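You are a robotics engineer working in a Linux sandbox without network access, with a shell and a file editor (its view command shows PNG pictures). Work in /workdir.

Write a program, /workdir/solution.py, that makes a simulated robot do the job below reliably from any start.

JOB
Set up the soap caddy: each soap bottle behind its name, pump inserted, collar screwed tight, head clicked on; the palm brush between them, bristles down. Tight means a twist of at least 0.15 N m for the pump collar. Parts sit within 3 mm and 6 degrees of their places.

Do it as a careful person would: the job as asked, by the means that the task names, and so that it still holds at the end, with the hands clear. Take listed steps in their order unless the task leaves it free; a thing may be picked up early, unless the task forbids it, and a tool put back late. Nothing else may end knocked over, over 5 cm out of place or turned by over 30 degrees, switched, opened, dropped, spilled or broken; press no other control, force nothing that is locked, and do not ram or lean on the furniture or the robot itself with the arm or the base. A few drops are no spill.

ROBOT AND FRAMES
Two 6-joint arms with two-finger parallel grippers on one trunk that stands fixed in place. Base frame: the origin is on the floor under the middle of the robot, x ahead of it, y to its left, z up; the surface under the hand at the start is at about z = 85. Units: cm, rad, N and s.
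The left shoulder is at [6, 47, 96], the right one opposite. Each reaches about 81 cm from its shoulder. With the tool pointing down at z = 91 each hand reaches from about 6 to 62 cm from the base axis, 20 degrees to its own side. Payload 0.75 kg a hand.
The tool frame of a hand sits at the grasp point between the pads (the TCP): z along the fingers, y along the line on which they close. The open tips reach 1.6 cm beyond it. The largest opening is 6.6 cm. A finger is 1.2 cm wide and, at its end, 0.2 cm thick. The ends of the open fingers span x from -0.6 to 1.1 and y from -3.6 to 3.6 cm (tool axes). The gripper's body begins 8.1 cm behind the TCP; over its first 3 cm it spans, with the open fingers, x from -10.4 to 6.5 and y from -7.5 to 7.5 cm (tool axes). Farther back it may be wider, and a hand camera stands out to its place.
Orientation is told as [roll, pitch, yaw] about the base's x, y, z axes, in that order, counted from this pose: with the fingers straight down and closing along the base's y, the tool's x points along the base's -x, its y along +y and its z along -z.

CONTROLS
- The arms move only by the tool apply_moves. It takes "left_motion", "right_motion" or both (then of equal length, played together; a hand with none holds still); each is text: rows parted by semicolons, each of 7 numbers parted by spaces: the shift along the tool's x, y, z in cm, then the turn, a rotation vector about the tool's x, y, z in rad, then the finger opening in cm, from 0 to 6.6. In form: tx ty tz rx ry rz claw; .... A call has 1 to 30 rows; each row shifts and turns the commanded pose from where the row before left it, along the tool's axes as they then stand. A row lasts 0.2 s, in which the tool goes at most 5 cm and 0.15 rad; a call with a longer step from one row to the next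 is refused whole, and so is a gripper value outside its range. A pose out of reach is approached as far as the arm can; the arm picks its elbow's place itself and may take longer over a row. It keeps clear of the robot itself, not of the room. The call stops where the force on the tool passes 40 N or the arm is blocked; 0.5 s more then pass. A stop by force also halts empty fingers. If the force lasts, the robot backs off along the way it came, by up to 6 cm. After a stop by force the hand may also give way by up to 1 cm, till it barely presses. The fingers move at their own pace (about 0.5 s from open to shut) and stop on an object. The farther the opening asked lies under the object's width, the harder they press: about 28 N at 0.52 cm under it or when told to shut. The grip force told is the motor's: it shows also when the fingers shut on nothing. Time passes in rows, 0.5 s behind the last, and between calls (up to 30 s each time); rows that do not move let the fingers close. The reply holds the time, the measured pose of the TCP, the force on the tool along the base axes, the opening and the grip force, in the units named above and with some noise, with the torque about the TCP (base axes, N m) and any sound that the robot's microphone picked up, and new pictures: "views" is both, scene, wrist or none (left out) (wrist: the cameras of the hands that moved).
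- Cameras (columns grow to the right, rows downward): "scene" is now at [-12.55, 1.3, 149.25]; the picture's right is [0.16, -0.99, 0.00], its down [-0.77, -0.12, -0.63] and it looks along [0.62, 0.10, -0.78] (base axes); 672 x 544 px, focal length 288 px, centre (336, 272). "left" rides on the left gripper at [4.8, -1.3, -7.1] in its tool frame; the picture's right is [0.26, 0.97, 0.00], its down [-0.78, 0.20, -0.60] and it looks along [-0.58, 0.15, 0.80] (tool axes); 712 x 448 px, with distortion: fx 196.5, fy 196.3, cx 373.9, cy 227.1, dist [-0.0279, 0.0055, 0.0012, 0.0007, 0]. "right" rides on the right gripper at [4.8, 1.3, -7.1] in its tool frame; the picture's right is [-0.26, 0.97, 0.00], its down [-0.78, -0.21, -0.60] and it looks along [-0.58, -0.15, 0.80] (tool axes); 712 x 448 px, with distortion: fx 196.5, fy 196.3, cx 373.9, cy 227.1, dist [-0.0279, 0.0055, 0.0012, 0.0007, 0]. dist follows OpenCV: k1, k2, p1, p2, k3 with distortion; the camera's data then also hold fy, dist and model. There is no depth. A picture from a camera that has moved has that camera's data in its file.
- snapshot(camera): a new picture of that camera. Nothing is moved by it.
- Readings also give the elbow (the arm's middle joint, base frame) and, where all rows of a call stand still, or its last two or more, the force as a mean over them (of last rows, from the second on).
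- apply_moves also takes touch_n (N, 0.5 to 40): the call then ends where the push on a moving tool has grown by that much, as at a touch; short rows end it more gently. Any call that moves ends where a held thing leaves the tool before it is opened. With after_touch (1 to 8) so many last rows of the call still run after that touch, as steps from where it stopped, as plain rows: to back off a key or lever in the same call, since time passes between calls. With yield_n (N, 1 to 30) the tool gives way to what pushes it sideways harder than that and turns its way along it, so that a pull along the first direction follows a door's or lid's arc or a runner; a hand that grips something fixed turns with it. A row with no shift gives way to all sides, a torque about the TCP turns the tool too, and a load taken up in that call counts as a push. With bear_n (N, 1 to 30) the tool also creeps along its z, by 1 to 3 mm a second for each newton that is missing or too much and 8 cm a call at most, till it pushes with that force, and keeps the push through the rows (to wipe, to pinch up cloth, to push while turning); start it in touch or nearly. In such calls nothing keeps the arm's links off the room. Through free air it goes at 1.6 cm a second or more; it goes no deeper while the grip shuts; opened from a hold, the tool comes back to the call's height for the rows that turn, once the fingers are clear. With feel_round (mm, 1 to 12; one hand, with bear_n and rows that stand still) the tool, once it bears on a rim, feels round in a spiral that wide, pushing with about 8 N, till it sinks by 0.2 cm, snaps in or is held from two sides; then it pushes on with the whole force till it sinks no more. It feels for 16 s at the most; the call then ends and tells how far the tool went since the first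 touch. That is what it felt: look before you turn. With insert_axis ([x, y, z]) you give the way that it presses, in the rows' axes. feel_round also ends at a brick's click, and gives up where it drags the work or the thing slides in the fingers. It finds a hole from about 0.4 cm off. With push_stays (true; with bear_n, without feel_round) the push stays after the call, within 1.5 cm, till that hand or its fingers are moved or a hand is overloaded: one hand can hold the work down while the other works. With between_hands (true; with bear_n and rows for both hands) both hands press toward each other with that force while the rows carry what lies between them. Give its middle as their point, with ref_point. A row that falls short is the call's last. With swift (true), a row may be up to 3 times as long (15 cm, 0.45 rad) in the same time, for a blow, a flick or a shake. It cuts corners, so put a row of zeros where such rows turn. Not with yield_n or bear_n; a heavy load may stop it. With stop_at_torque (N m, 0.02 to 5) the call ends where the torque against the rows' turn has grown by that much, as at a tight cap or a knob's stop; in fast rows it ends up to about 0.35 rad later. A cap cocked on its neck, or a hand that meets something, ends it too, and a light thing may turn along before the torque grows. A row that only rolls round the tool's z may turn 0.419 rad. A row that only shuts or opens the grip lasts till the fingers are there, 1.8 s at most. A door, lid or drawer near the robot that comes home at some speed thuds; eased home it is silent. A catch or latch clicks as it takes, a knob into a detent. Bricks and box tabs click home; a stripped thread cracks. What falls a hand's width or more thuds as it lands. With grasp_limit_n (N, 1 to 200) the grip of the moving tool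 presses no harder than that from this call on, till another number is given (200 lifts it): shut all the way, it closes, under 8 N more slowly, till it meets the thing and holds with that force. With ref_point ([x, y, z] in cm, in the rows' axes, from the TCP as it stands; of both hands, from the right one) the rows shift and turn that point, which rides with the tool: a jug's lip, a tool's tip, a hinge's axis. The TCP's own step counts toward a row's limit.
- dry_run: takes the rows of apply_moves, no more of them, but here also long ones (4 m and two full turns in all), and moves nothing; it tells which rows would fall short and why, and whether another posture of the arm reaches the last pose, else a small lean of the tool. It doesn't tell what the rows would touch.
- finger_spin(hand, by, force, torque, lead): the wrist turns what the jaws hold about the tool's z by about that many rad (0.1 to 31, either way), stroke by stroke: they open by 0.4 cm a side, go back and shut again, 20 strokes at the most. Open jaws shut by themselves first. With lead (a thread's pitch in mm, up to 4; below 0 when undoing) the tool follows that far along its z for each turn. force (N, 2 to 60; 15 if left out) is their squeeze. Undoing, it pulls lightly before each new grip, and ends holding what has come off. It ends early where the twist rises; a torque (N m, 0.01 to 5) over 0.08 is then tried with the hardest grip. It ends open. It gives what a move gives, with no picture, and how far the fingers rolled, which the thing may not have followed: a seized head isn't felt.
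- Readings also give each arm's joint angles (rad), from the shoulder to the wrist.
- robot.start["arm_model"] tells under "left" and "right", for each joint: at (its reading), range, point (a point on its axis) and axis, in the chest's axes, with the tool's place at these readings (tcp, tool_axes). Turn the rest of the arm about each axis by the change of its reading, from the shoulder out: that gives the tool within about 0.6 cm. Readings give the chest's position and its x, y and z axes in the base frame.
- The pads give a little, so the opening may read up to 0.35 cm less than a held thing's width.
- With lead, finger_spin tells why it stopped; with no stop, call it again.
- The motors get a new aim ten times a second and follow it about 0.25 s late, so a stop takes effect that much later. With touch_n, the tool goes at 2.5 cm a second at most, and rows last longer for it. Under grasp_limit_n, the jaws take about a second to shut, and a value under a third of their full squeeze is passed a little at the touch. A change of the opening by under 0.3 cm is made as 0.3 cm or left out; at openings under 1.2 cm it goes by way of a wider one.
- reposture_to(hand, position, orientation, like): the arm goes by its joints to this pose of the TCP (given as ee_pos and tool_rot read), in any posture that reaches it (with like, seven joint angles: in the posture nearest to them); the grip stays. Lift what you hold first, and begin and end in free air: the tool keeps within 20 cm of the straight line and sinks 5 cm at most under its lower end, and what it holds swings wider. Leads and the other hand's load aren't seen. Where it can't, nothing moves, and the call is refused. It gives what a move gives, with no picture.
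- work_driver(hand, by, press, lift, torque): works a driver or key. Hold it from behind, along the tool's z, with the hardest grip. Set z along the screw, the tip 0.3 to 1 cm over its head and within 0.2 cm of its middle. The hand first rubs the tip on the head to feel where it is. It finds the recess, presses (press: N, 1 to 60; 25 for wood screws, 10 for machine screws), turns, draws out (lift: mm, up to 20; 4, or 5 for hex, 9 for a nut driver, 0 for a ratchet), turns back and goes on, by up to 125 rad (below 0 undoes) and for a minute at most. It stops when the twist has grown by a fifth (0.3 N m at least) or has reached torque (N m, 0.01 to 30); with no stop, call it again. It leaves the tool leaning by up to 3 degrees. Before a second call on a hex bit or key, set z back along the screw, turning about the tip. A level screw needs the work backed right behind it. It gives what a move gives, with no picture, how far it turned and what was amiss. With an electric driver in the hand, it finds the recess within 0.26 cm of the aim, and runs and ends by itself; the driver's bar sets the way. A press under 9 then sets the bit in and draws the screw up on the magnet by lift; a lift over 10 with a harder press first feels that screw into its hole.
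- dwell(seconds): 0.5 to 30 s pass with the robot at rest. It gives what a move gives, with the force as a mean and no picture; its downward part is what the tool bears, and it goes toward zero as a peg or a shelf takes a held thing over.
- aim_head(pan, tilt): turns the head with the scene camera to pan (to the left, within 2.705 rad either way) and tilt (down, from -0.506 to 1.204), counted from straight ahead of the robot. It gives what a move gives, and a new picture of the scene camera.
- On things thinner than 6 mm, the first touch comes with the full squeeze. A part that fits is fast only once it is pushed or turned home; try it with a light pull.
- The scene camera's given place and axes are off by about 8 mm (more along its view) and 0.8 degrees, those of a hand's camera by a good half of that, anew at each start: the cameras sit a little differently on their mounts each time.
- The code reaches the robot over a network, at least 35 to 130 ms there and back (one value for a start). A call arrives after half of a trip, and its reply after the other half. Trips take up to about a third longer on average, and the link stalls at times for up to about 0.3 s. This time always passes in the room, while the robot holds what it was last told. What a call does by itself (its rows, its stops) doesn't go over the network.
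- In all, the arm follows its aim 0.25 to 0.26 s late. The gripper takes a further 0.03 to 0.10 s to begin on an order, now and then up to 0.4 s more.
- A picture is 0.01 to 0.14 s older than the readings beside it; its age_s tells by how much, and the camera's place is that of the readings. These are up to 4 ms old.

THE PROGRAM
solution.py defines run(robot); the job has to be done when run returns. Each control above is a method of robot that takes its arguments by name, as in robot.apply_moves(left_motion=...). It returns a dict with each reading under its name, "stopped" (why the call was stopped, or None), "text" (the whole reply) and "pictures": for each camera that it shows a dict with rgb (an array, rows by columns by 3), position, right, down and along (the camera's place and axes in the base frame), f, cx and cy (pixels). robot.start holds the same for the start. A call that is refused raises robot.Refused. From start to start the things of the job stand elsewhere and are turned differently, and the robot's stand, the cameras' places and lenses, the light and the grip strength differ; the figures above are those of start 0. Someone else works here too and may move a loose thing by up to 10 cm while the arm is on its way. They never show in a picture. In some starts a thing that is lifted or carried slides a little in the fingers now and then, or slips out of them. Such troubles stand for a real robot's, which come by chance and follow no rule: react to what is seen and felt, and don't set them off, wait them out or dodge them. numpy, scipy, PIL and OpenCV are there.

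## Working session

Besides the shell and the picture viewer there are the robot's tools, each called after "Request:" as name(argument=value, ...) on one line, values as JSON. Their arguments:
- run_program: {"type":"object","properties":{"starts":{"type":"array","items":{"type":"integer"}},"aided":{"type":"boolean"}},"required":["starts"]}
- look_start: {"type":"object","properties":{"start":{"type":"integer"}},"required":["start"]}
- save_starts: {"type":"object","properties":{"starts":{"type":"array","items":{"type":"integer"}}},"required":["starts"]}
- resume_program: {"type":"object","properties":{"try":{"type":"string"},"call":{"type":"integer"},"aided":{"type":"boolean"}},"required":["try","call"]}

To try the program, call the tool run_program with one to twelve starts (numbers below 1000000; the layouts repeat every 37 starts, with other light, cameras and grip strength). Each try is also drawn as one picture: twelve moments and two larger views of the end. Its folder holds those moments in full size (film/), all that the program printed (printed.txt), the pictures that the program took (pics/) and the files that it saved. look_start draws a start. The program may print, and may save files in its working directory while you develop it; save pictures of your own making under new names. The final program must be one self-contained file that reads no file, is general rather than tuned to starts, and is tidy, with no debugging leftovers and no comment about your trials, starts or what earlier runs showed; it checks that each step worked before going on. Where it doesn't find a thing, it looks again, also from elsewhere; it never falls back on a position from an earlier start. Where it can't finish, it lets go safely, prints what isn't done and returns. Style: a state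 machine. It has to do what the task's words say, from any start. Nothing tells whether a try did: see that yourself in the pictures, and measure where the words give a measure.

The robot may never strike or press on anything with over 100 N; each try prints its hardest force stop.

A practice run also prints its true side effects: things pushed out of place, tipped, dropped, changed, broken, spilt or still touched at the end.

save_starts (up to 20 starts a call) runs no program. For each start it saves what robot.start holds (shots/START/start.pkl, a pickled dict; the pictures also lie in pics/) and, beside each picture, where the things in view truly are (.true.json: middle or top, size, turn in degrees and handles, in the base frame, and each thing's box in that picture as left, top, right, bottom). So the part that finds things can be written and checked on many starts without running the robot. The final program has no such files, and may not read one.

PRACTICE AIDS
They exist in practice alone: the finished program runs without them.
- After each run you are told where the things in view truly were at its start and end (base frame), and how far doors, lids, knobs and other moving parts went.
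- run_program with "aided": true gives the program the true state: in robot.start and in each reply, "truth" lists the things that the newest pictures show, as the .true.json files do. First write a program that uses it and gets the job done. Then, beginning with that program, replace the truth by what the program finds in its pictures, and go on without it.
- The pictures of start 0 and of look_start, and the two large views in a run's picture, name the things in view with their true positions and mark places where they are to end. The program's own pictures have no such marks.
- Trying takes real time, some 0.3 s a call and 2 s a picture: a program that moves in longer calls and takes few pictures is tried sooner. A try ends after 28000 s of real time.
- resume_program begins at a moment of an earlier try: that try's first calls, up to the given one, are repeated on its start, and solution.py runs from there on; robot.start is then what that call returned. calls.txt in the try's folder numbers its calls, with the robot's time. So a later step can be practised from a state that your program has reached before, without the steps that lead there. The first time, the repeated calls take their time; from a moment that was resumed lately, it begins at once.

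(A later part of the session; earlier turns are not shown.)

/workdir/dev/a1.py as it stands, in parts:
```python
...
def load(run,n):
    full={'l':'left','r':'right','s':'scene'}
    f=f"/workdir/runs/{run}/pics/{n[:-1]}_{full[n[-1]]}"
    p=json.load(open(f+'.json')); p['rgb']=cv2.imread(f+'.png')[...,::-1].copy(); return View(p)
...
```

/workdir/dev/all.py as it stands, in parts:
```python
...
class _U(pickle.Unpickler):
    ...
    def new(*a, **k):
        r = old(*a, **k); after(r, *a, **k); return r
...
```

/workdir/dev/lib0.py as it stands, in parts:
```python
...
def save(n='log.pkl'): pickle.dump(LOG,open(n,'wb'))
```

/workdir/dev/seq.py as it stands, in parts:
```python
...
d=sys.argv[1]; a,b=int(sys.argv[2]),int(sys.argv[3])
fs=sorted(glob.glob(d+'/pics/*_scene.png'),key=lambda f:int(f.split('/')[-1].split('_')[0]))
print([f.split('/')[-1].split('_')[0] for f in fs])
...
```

View /workdir/dev/ends061.png

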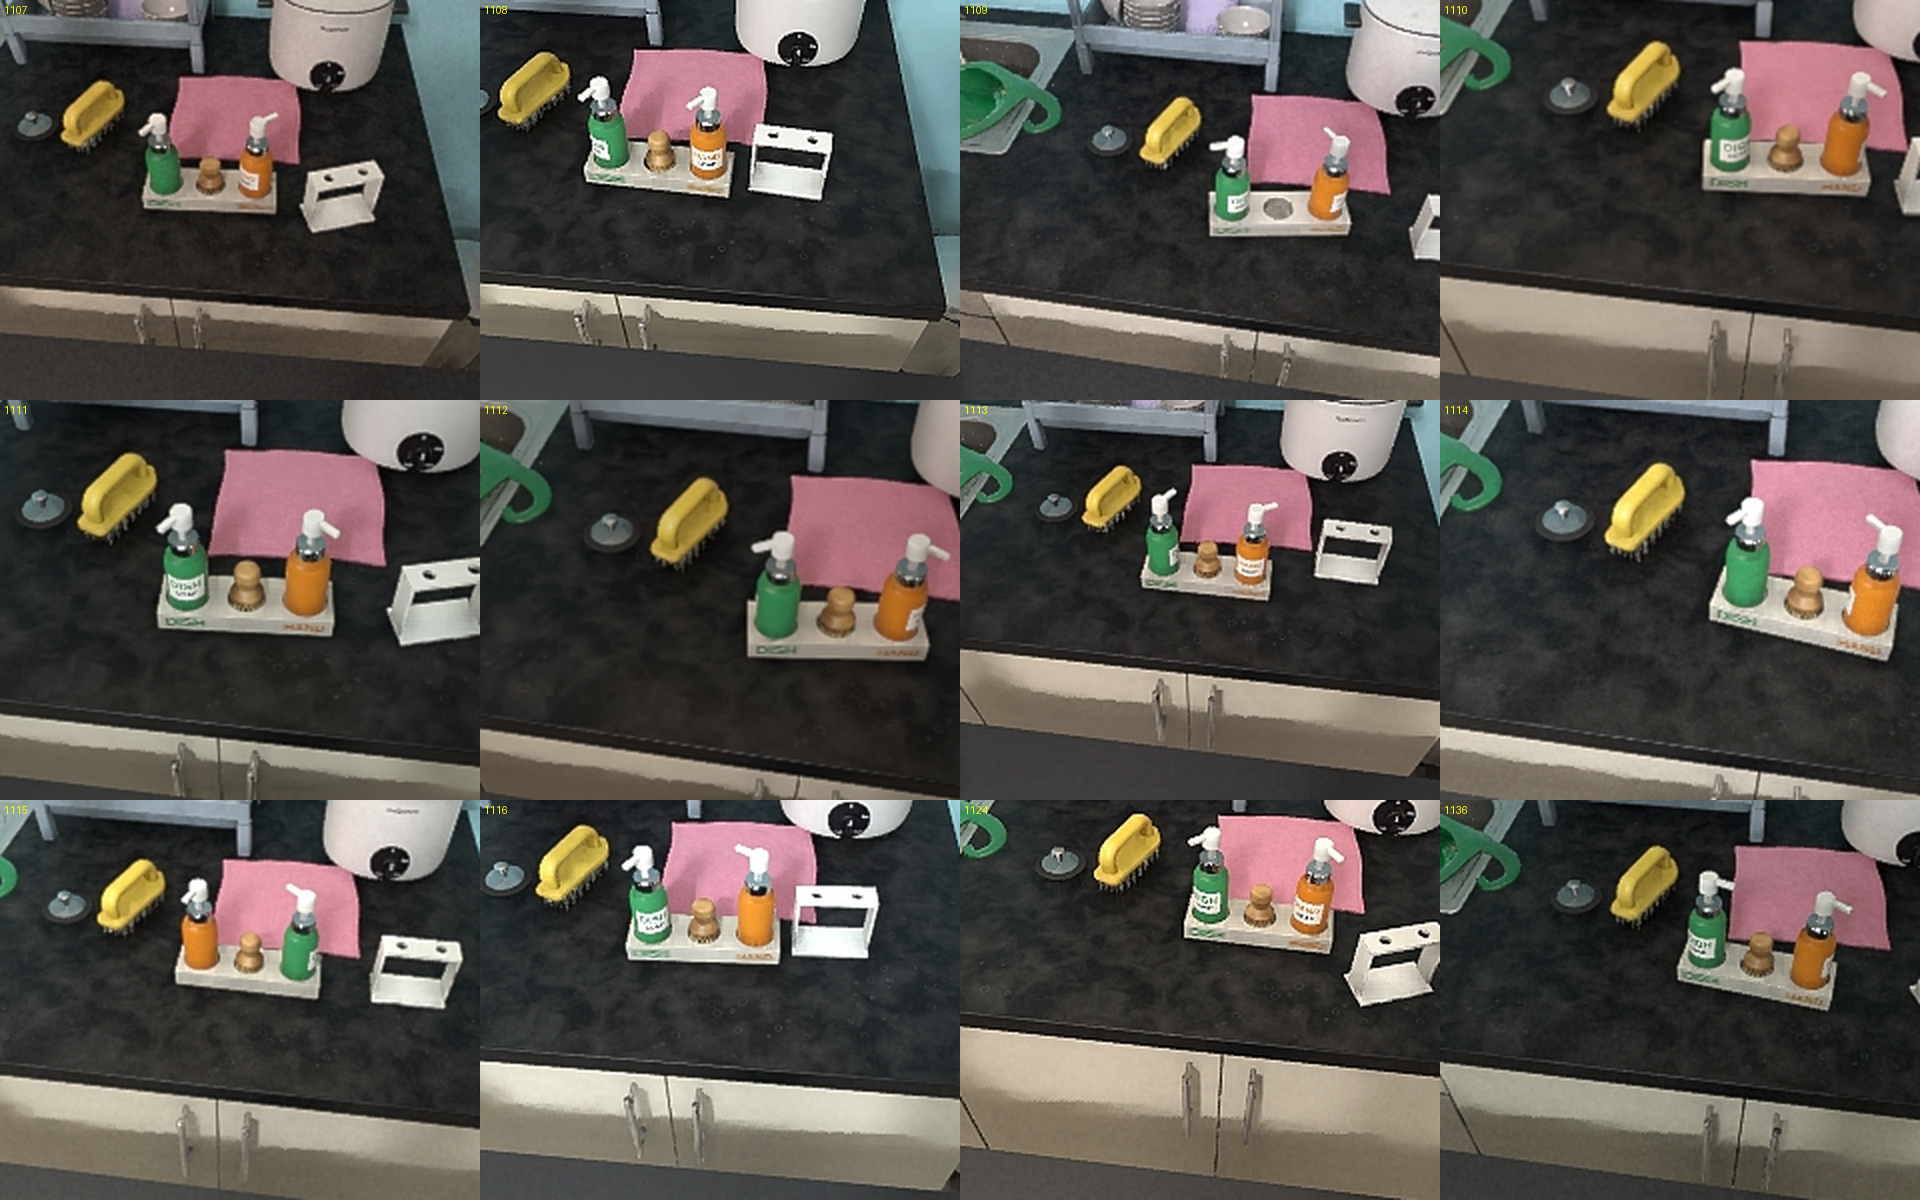

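View /workdir/runs/061_start1109/film.png

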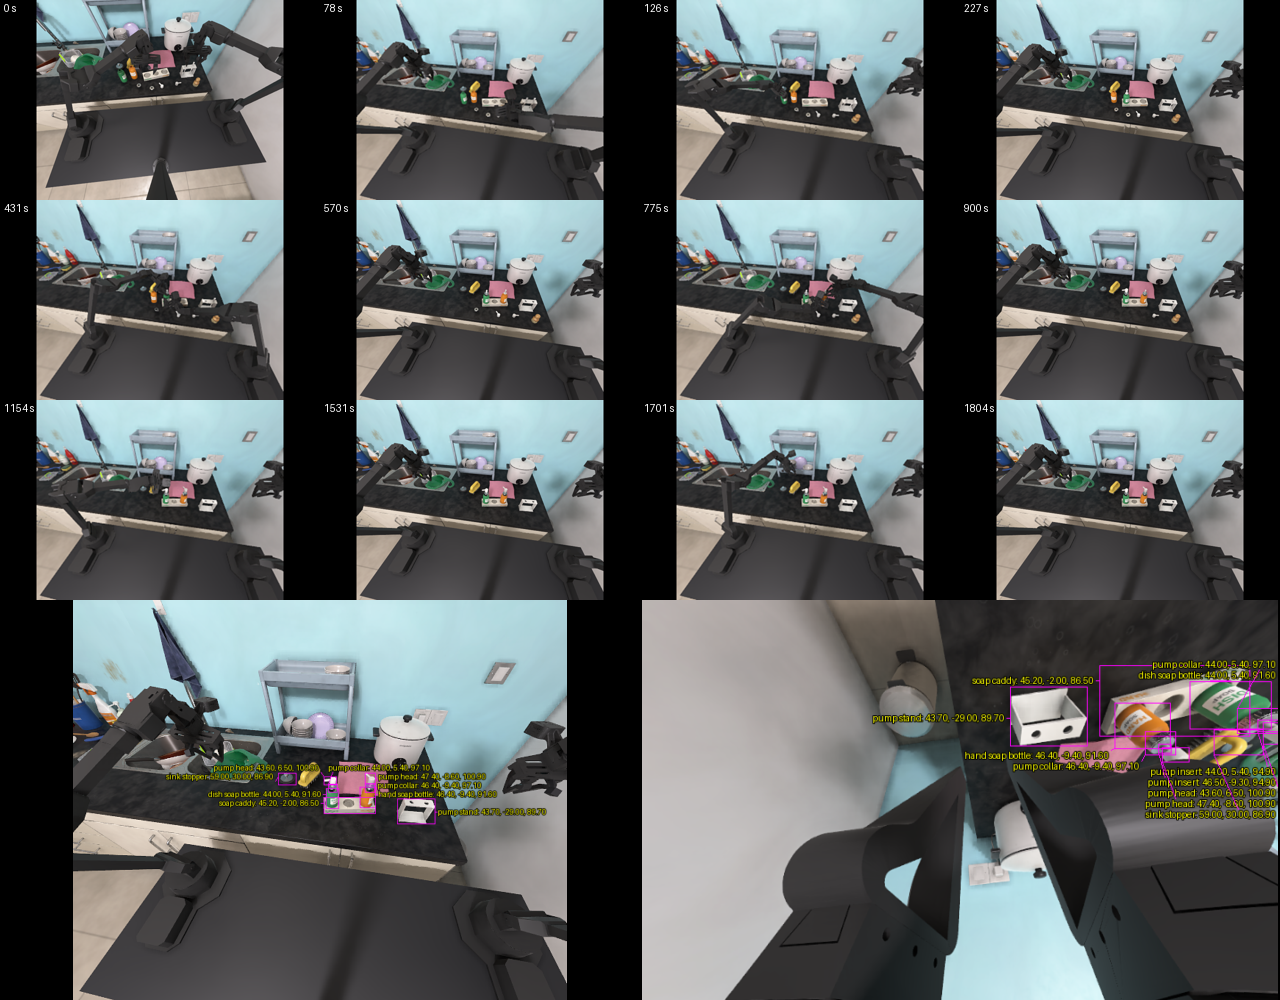

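```bash
cd /workdir && for s in 1108 1109 1112; do echo "--- $s"; ls runs/061_start$s/pics | grep png | wc -l; ls runs/061_start$s/pics | grep png | sed 's/_left.png/l/; s/_right.png/r/; s/_scene.png/s/' | tr '\n' ' '; echo; done; ls runs/061_start1109/film; cat runs/061_start1109/pics/$(ls runs/061_start1109/pics | grep json | tail -1)
```

```text
--- 1108
157
000l 000r 000s 004s 007l 009l 012l 014l 018l 020l 023l 026l 028l 034r 036r 039r 042r 044r 047r 050r 052r 055r 058s 059s 061l 064l 067l 073l 077l 079l 081l 094l 098s 100l 102l 106l 110l 114l 116l 118l 146l 149s 151l 153l 157l 162l 166l 175l 179s 181l 183l 186l 190l 193l 195l 197l 211l 215s 219l 225r 296s 298l 300l 303l 307l 311l 313l 315l 330l 334s 336l 338l 341l 347l 354s 356l 358l 361l 363l 366l 368l 370l 372l 375l 377l 380l 384l 389l 402s 404r 406r 409r 412r 415r 417r 419r 421r 424l 426l 430l 433l 436l 438l 440l 452l 455s 457l 459l 462l 466l 469l 471l 473l 495l 498s 500l 502l 505l 510l 513l 515l 517l 525l 535l 546l 558l 561s 565l 571r 733s 735l 737l 740l 746l 749l 751l 753l 768l 771s 773l 775l 778l 781l 784l 786l 788l 805l 808s 810l 814l 817l 822l 827l 829l 833l 845l 850s 
--- 1109
228
000l 000r 000s 004s 007l 009l 012l 014l 017l 019l 022l 025l 028l 032r 035r 037r 040r 043r 045r 048r 051r 054r 057s 058s 060l 063l 066l 070l 073l 076l 078l 092l 096s 098r 100r 104r 109r 112r 115r 117r 142r 145s 147l 149l 153l 156l 159l 161l 164l 181l 184s 188r 195l 288s 290l 292l 295l 300l 304l 306l 318l 321s 323r 325r 328r 331r 334r 336r 358r 361s 363r 365r 368r 371r 374r 376r 378r 396r 399s 403l 409r 519s 521l 523l 526l 531l 534l 536l 538l 559l 562s 564r 566r 569r 572r 575r 577r 579r 598r 601s 603r 605r 608r 612r 619s 621r 623r 625r 627r 629r 631r 633r 635r 639l 641l 643l 645l 647l 649l 652l 654l 657r 660r 662r 664r 667l 669l 671l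 673l 675l 678l 681l 683l 686l 688l 690l 692l 695r 697r 699r 701r 705l 707l 709l 711l 713s 715l 717l 719l 722l 725r 727r 729r 731r 735l 737l 739l 741l 743l 745l 747l 750l 754r 757r 760r 762r 765l 767l 769l 771l 774l 776l 778l 780l 782l 784l 787l 789l 792r 795r 797r 799r 802l 804l 807l 809l 811s 813l 815l 817l 819l 822r 824r 826r 828r 832l 835l 837l 839l 843l 845l 847l 850l 853r 855r 857r 859r 862l 864l 866l 868l 870l 873l 875l 877l 879l 882l 884l 886l 890r 892r 894r 896r 899l 901l 904l 906l 908s 
--- 1112
136
000l 000r 000s 003s 006l 008l 011l 014l 017l 019l 022l 024l 027l 031r 034r 037r 039r 042r 045r 047r 050r 052r 056s 057s 059l 062l 065l 069l 077s 079l 082l 086l 088l 091l 093l 095l 098l 101l 104l 107l 113l 126s 128l 131l 133l 136l 139l 141l 143l 146l 148l 151l 154l 157l 160l 162l 165l 177l 181s 183r 185r 188r 191r 195r 197r 199r 224r 228s 230l 232l 235l 238l 241l 244l 246l 260l 264s 268r 274l 373s 375l 377l 380l 383l 386l 388l 400l 403s 405r 407r 410r 415r 418r 420r 441r 444s 446r 448r 451r 457r 460r 462r 464r 477r 493r 496s 500l 507r 611s 613l 615l 618l 624l 627l 629l 631l 646l 649s 651r 653r 656r 659r 662r 664r 666r 682r 685s 687r 689r 692r 695r 698r 700r 702r 716r 719s 
00_0s.png
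01_78s.png
02_126s.png
03_227s.png
04_431s.png
05_570s.png
06_775s.png
07_900s.png
08_1154s.png
09_1531s.png
10_1701s.png
11_1804s.png
{"position": [-12.08, 1.29, 149.92], "right": [0.1476, -0.989, 0.0], "down": [-0.7191, -0.1073, -0.6866], "along": [0.679, 0.1013, -0.7271], "f": 262.3, "cx": 336.0, "cy": 272.0, "age_s": 0.098}
```

```bash
cd /workdir && python3 - <<'E'
from PIL import Image, ImageDraw
import numpy as np
full={'l':'left','r':'right','s':'scene'}
rows=[('1109',['608r','612r','619s']),('1108',['341l','347l','354s']),('1112',['065l','069l','077s'])]
w,h=600,378
W=Image.new('RGB',(3*w,3*h))
for j,(s,names) in enumerate(rows):
    for i,n in enumerate(names):
        im=Image.open(f"runs/061_start{s}/pics/{n[:-1]}_{full[n[-1]]}.png").convert('RGB')
        if n[-1]=='s': im=im.crop((336-200,272-110,336+220,272+155))
        t=Image.fromarray((255*(np.array(im.resize((w,h),Image.LANCZOS))/255.)**.75).astype(np.uint8))
        ImageDraw.Draw(t).text((4,4),s+' '+n,fill=(255,255,0)); W.paste(t,(i*w,j*h))
W.save('dev/slips061.png')
E
grep -l "green box" -r shots start0 2>/dev/null | head -3; python3 - <<'E'
import json,glob,numpy as np
for s in ('1109','1112'):
    P=np.array([json.load(open(f))['position'] for f in sorted(glob.glob(f'/workdir/runs/061_start{s}/pics/*_left.json')+glob.glob(f'/workdir/runs/061_start{s}/pics/*_right.json'))])
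    print(s,'hand camera range',P.min(0).round(1),P.max(0).round(1))
E
```

```text
shots/100/pics/000_scene.true.json
shots/100/pics/000_right.true.json
shots/100/pics/000_left.true.json
1109 hand camera range [ 12.4 -45.7  89.7] [ 62.5  62.6 118.5]
1112 hand camera range [ 14.3 -37.6  88.4] [ 59.3  57.1 119.2]
```

View /workdir/dev/slips061.png

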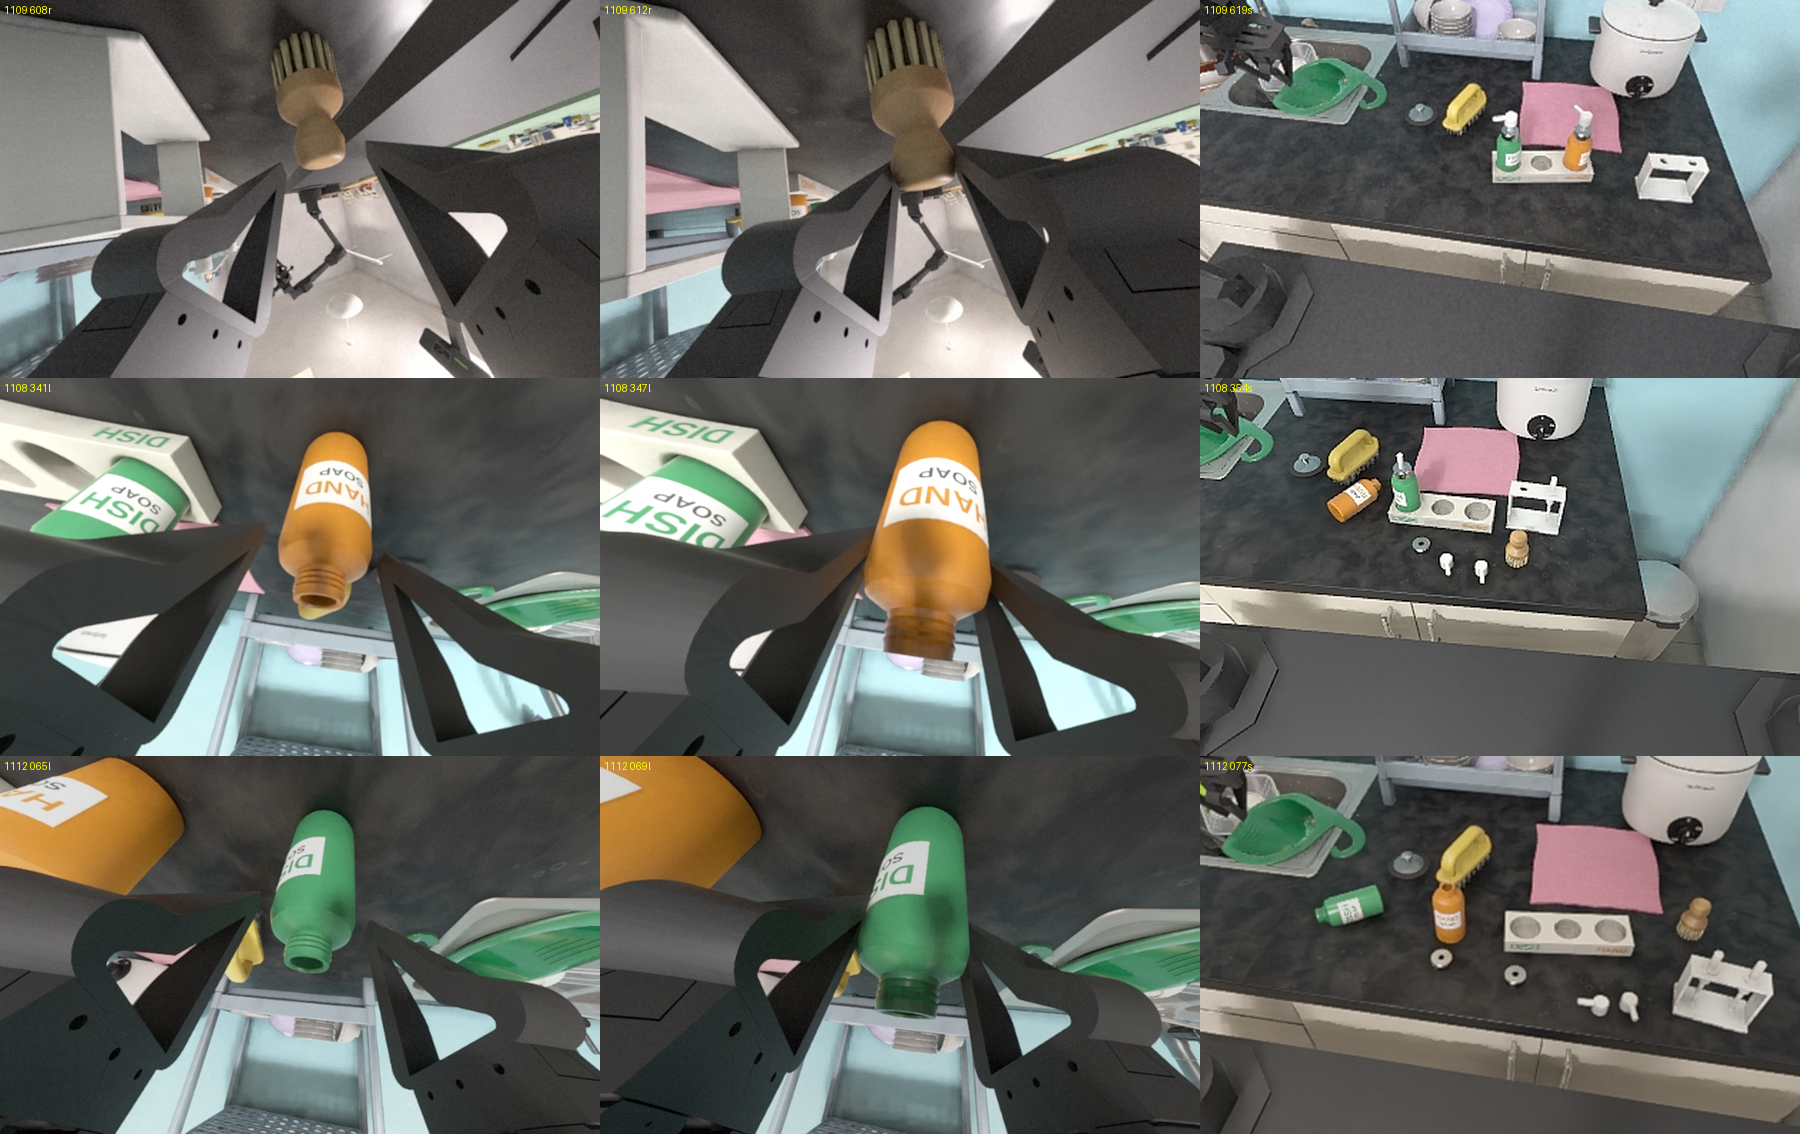

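```bash
cd /workdir && python3 - <<'E'
import json,glob
seen=0
for f in sorted(glob.glob('shots/*/pics/000_scene.true.json')):
    d=json.load(open(f))
    items=d if isinstance(d,list) else next(v for v in d.values() if isinstance(v,list))
    hits=[t for t in items if 'green box' in json.dumps(t)]
    if hits and seen<3:
        seen+=1
        print(f)
        for t in hits: print('  ',json.dumps(t)[:260])
E
for s in 1080 1082 1090 1092 1093; do echo "== $s: $(cat runs/059_start$s/printed.txt | tr '\n' '|')"; done; for s in 1081 1083 1084 1085 1086 1088 1089; do echo "== $s: $(cat runs/059_start$s/printed.txt | tr '\n' '|')"; done; python3 -m pyflakes solution.py 2>&1 | head; grep -n -i -E "open\(|pickle|truth|debug|TODO" solution.py; md5sum solution.py runs/061_start1136/solution.py runs/059_start1080/solution.py
```

```text
shots/100/pics/000_scene.true.json
   {"name": "green box clasp", "centre": [75.6, 82.0, 89.7], "handles": [[75.3, 82.0, 90.0]], "moves": "turns", "axis": [-0.7, -0.54, -0.46], "pivot": [76.0, 82.7, 88.3], "now": 14.0, "shut_open": [0.0, 150.0], "box": [75, 190, 90, 211]}
== 1080: Setback in PICK: the head is not where it was seen|Setback in PICK: the brush is not where it was seen|
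== 1082: Setback in CARRY: stopped in row 1 (right hand): the held thing left the tool; the commanded pose is now the measured one|
== 1090: Setback in CARRY: stopped in row 7 (left hand): the held thing left the tool; the commanded pose is now the measured one|Setback in SEEK: no hand bottle is in sight|Setback in SEEK: no hand bottle is in sight|Not done: seat the hand bottle|Not done: seat the insert of the hand bottle|Not done: seat the collar of the hand bottle|Not done: tighten the collar of the hand bottle|Not done: seat the head of the dish bottle|Not done: click the head of the dish bottle|Not done: seat the head of the hand bottle|Not done: click the head of the hand bottle|Not done: seat the brush|
== 1092: Setback in SCREW: the collar does not get tight|
== 1093: Setback in SEAT: the brush has slid far in the fingers|Setback in CARRY: stopped in row 4 (left hand): the held thing left the tool; the commanded pose is now the measured one|
== 1081: 
== 1083: 
== 1084: 
== 1085: 
== 1086: 
== 1088: 
== 1089: 
python3.13: No module named pyflakes
e63334227ca8814724e070e369c61d71  solution.py
e63334227ca8814724e070e369c61d71  runs/061_start1136/solution.py
e63334227ca8814724e070e369c61d71  runs/059_start1080/solution.py
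```

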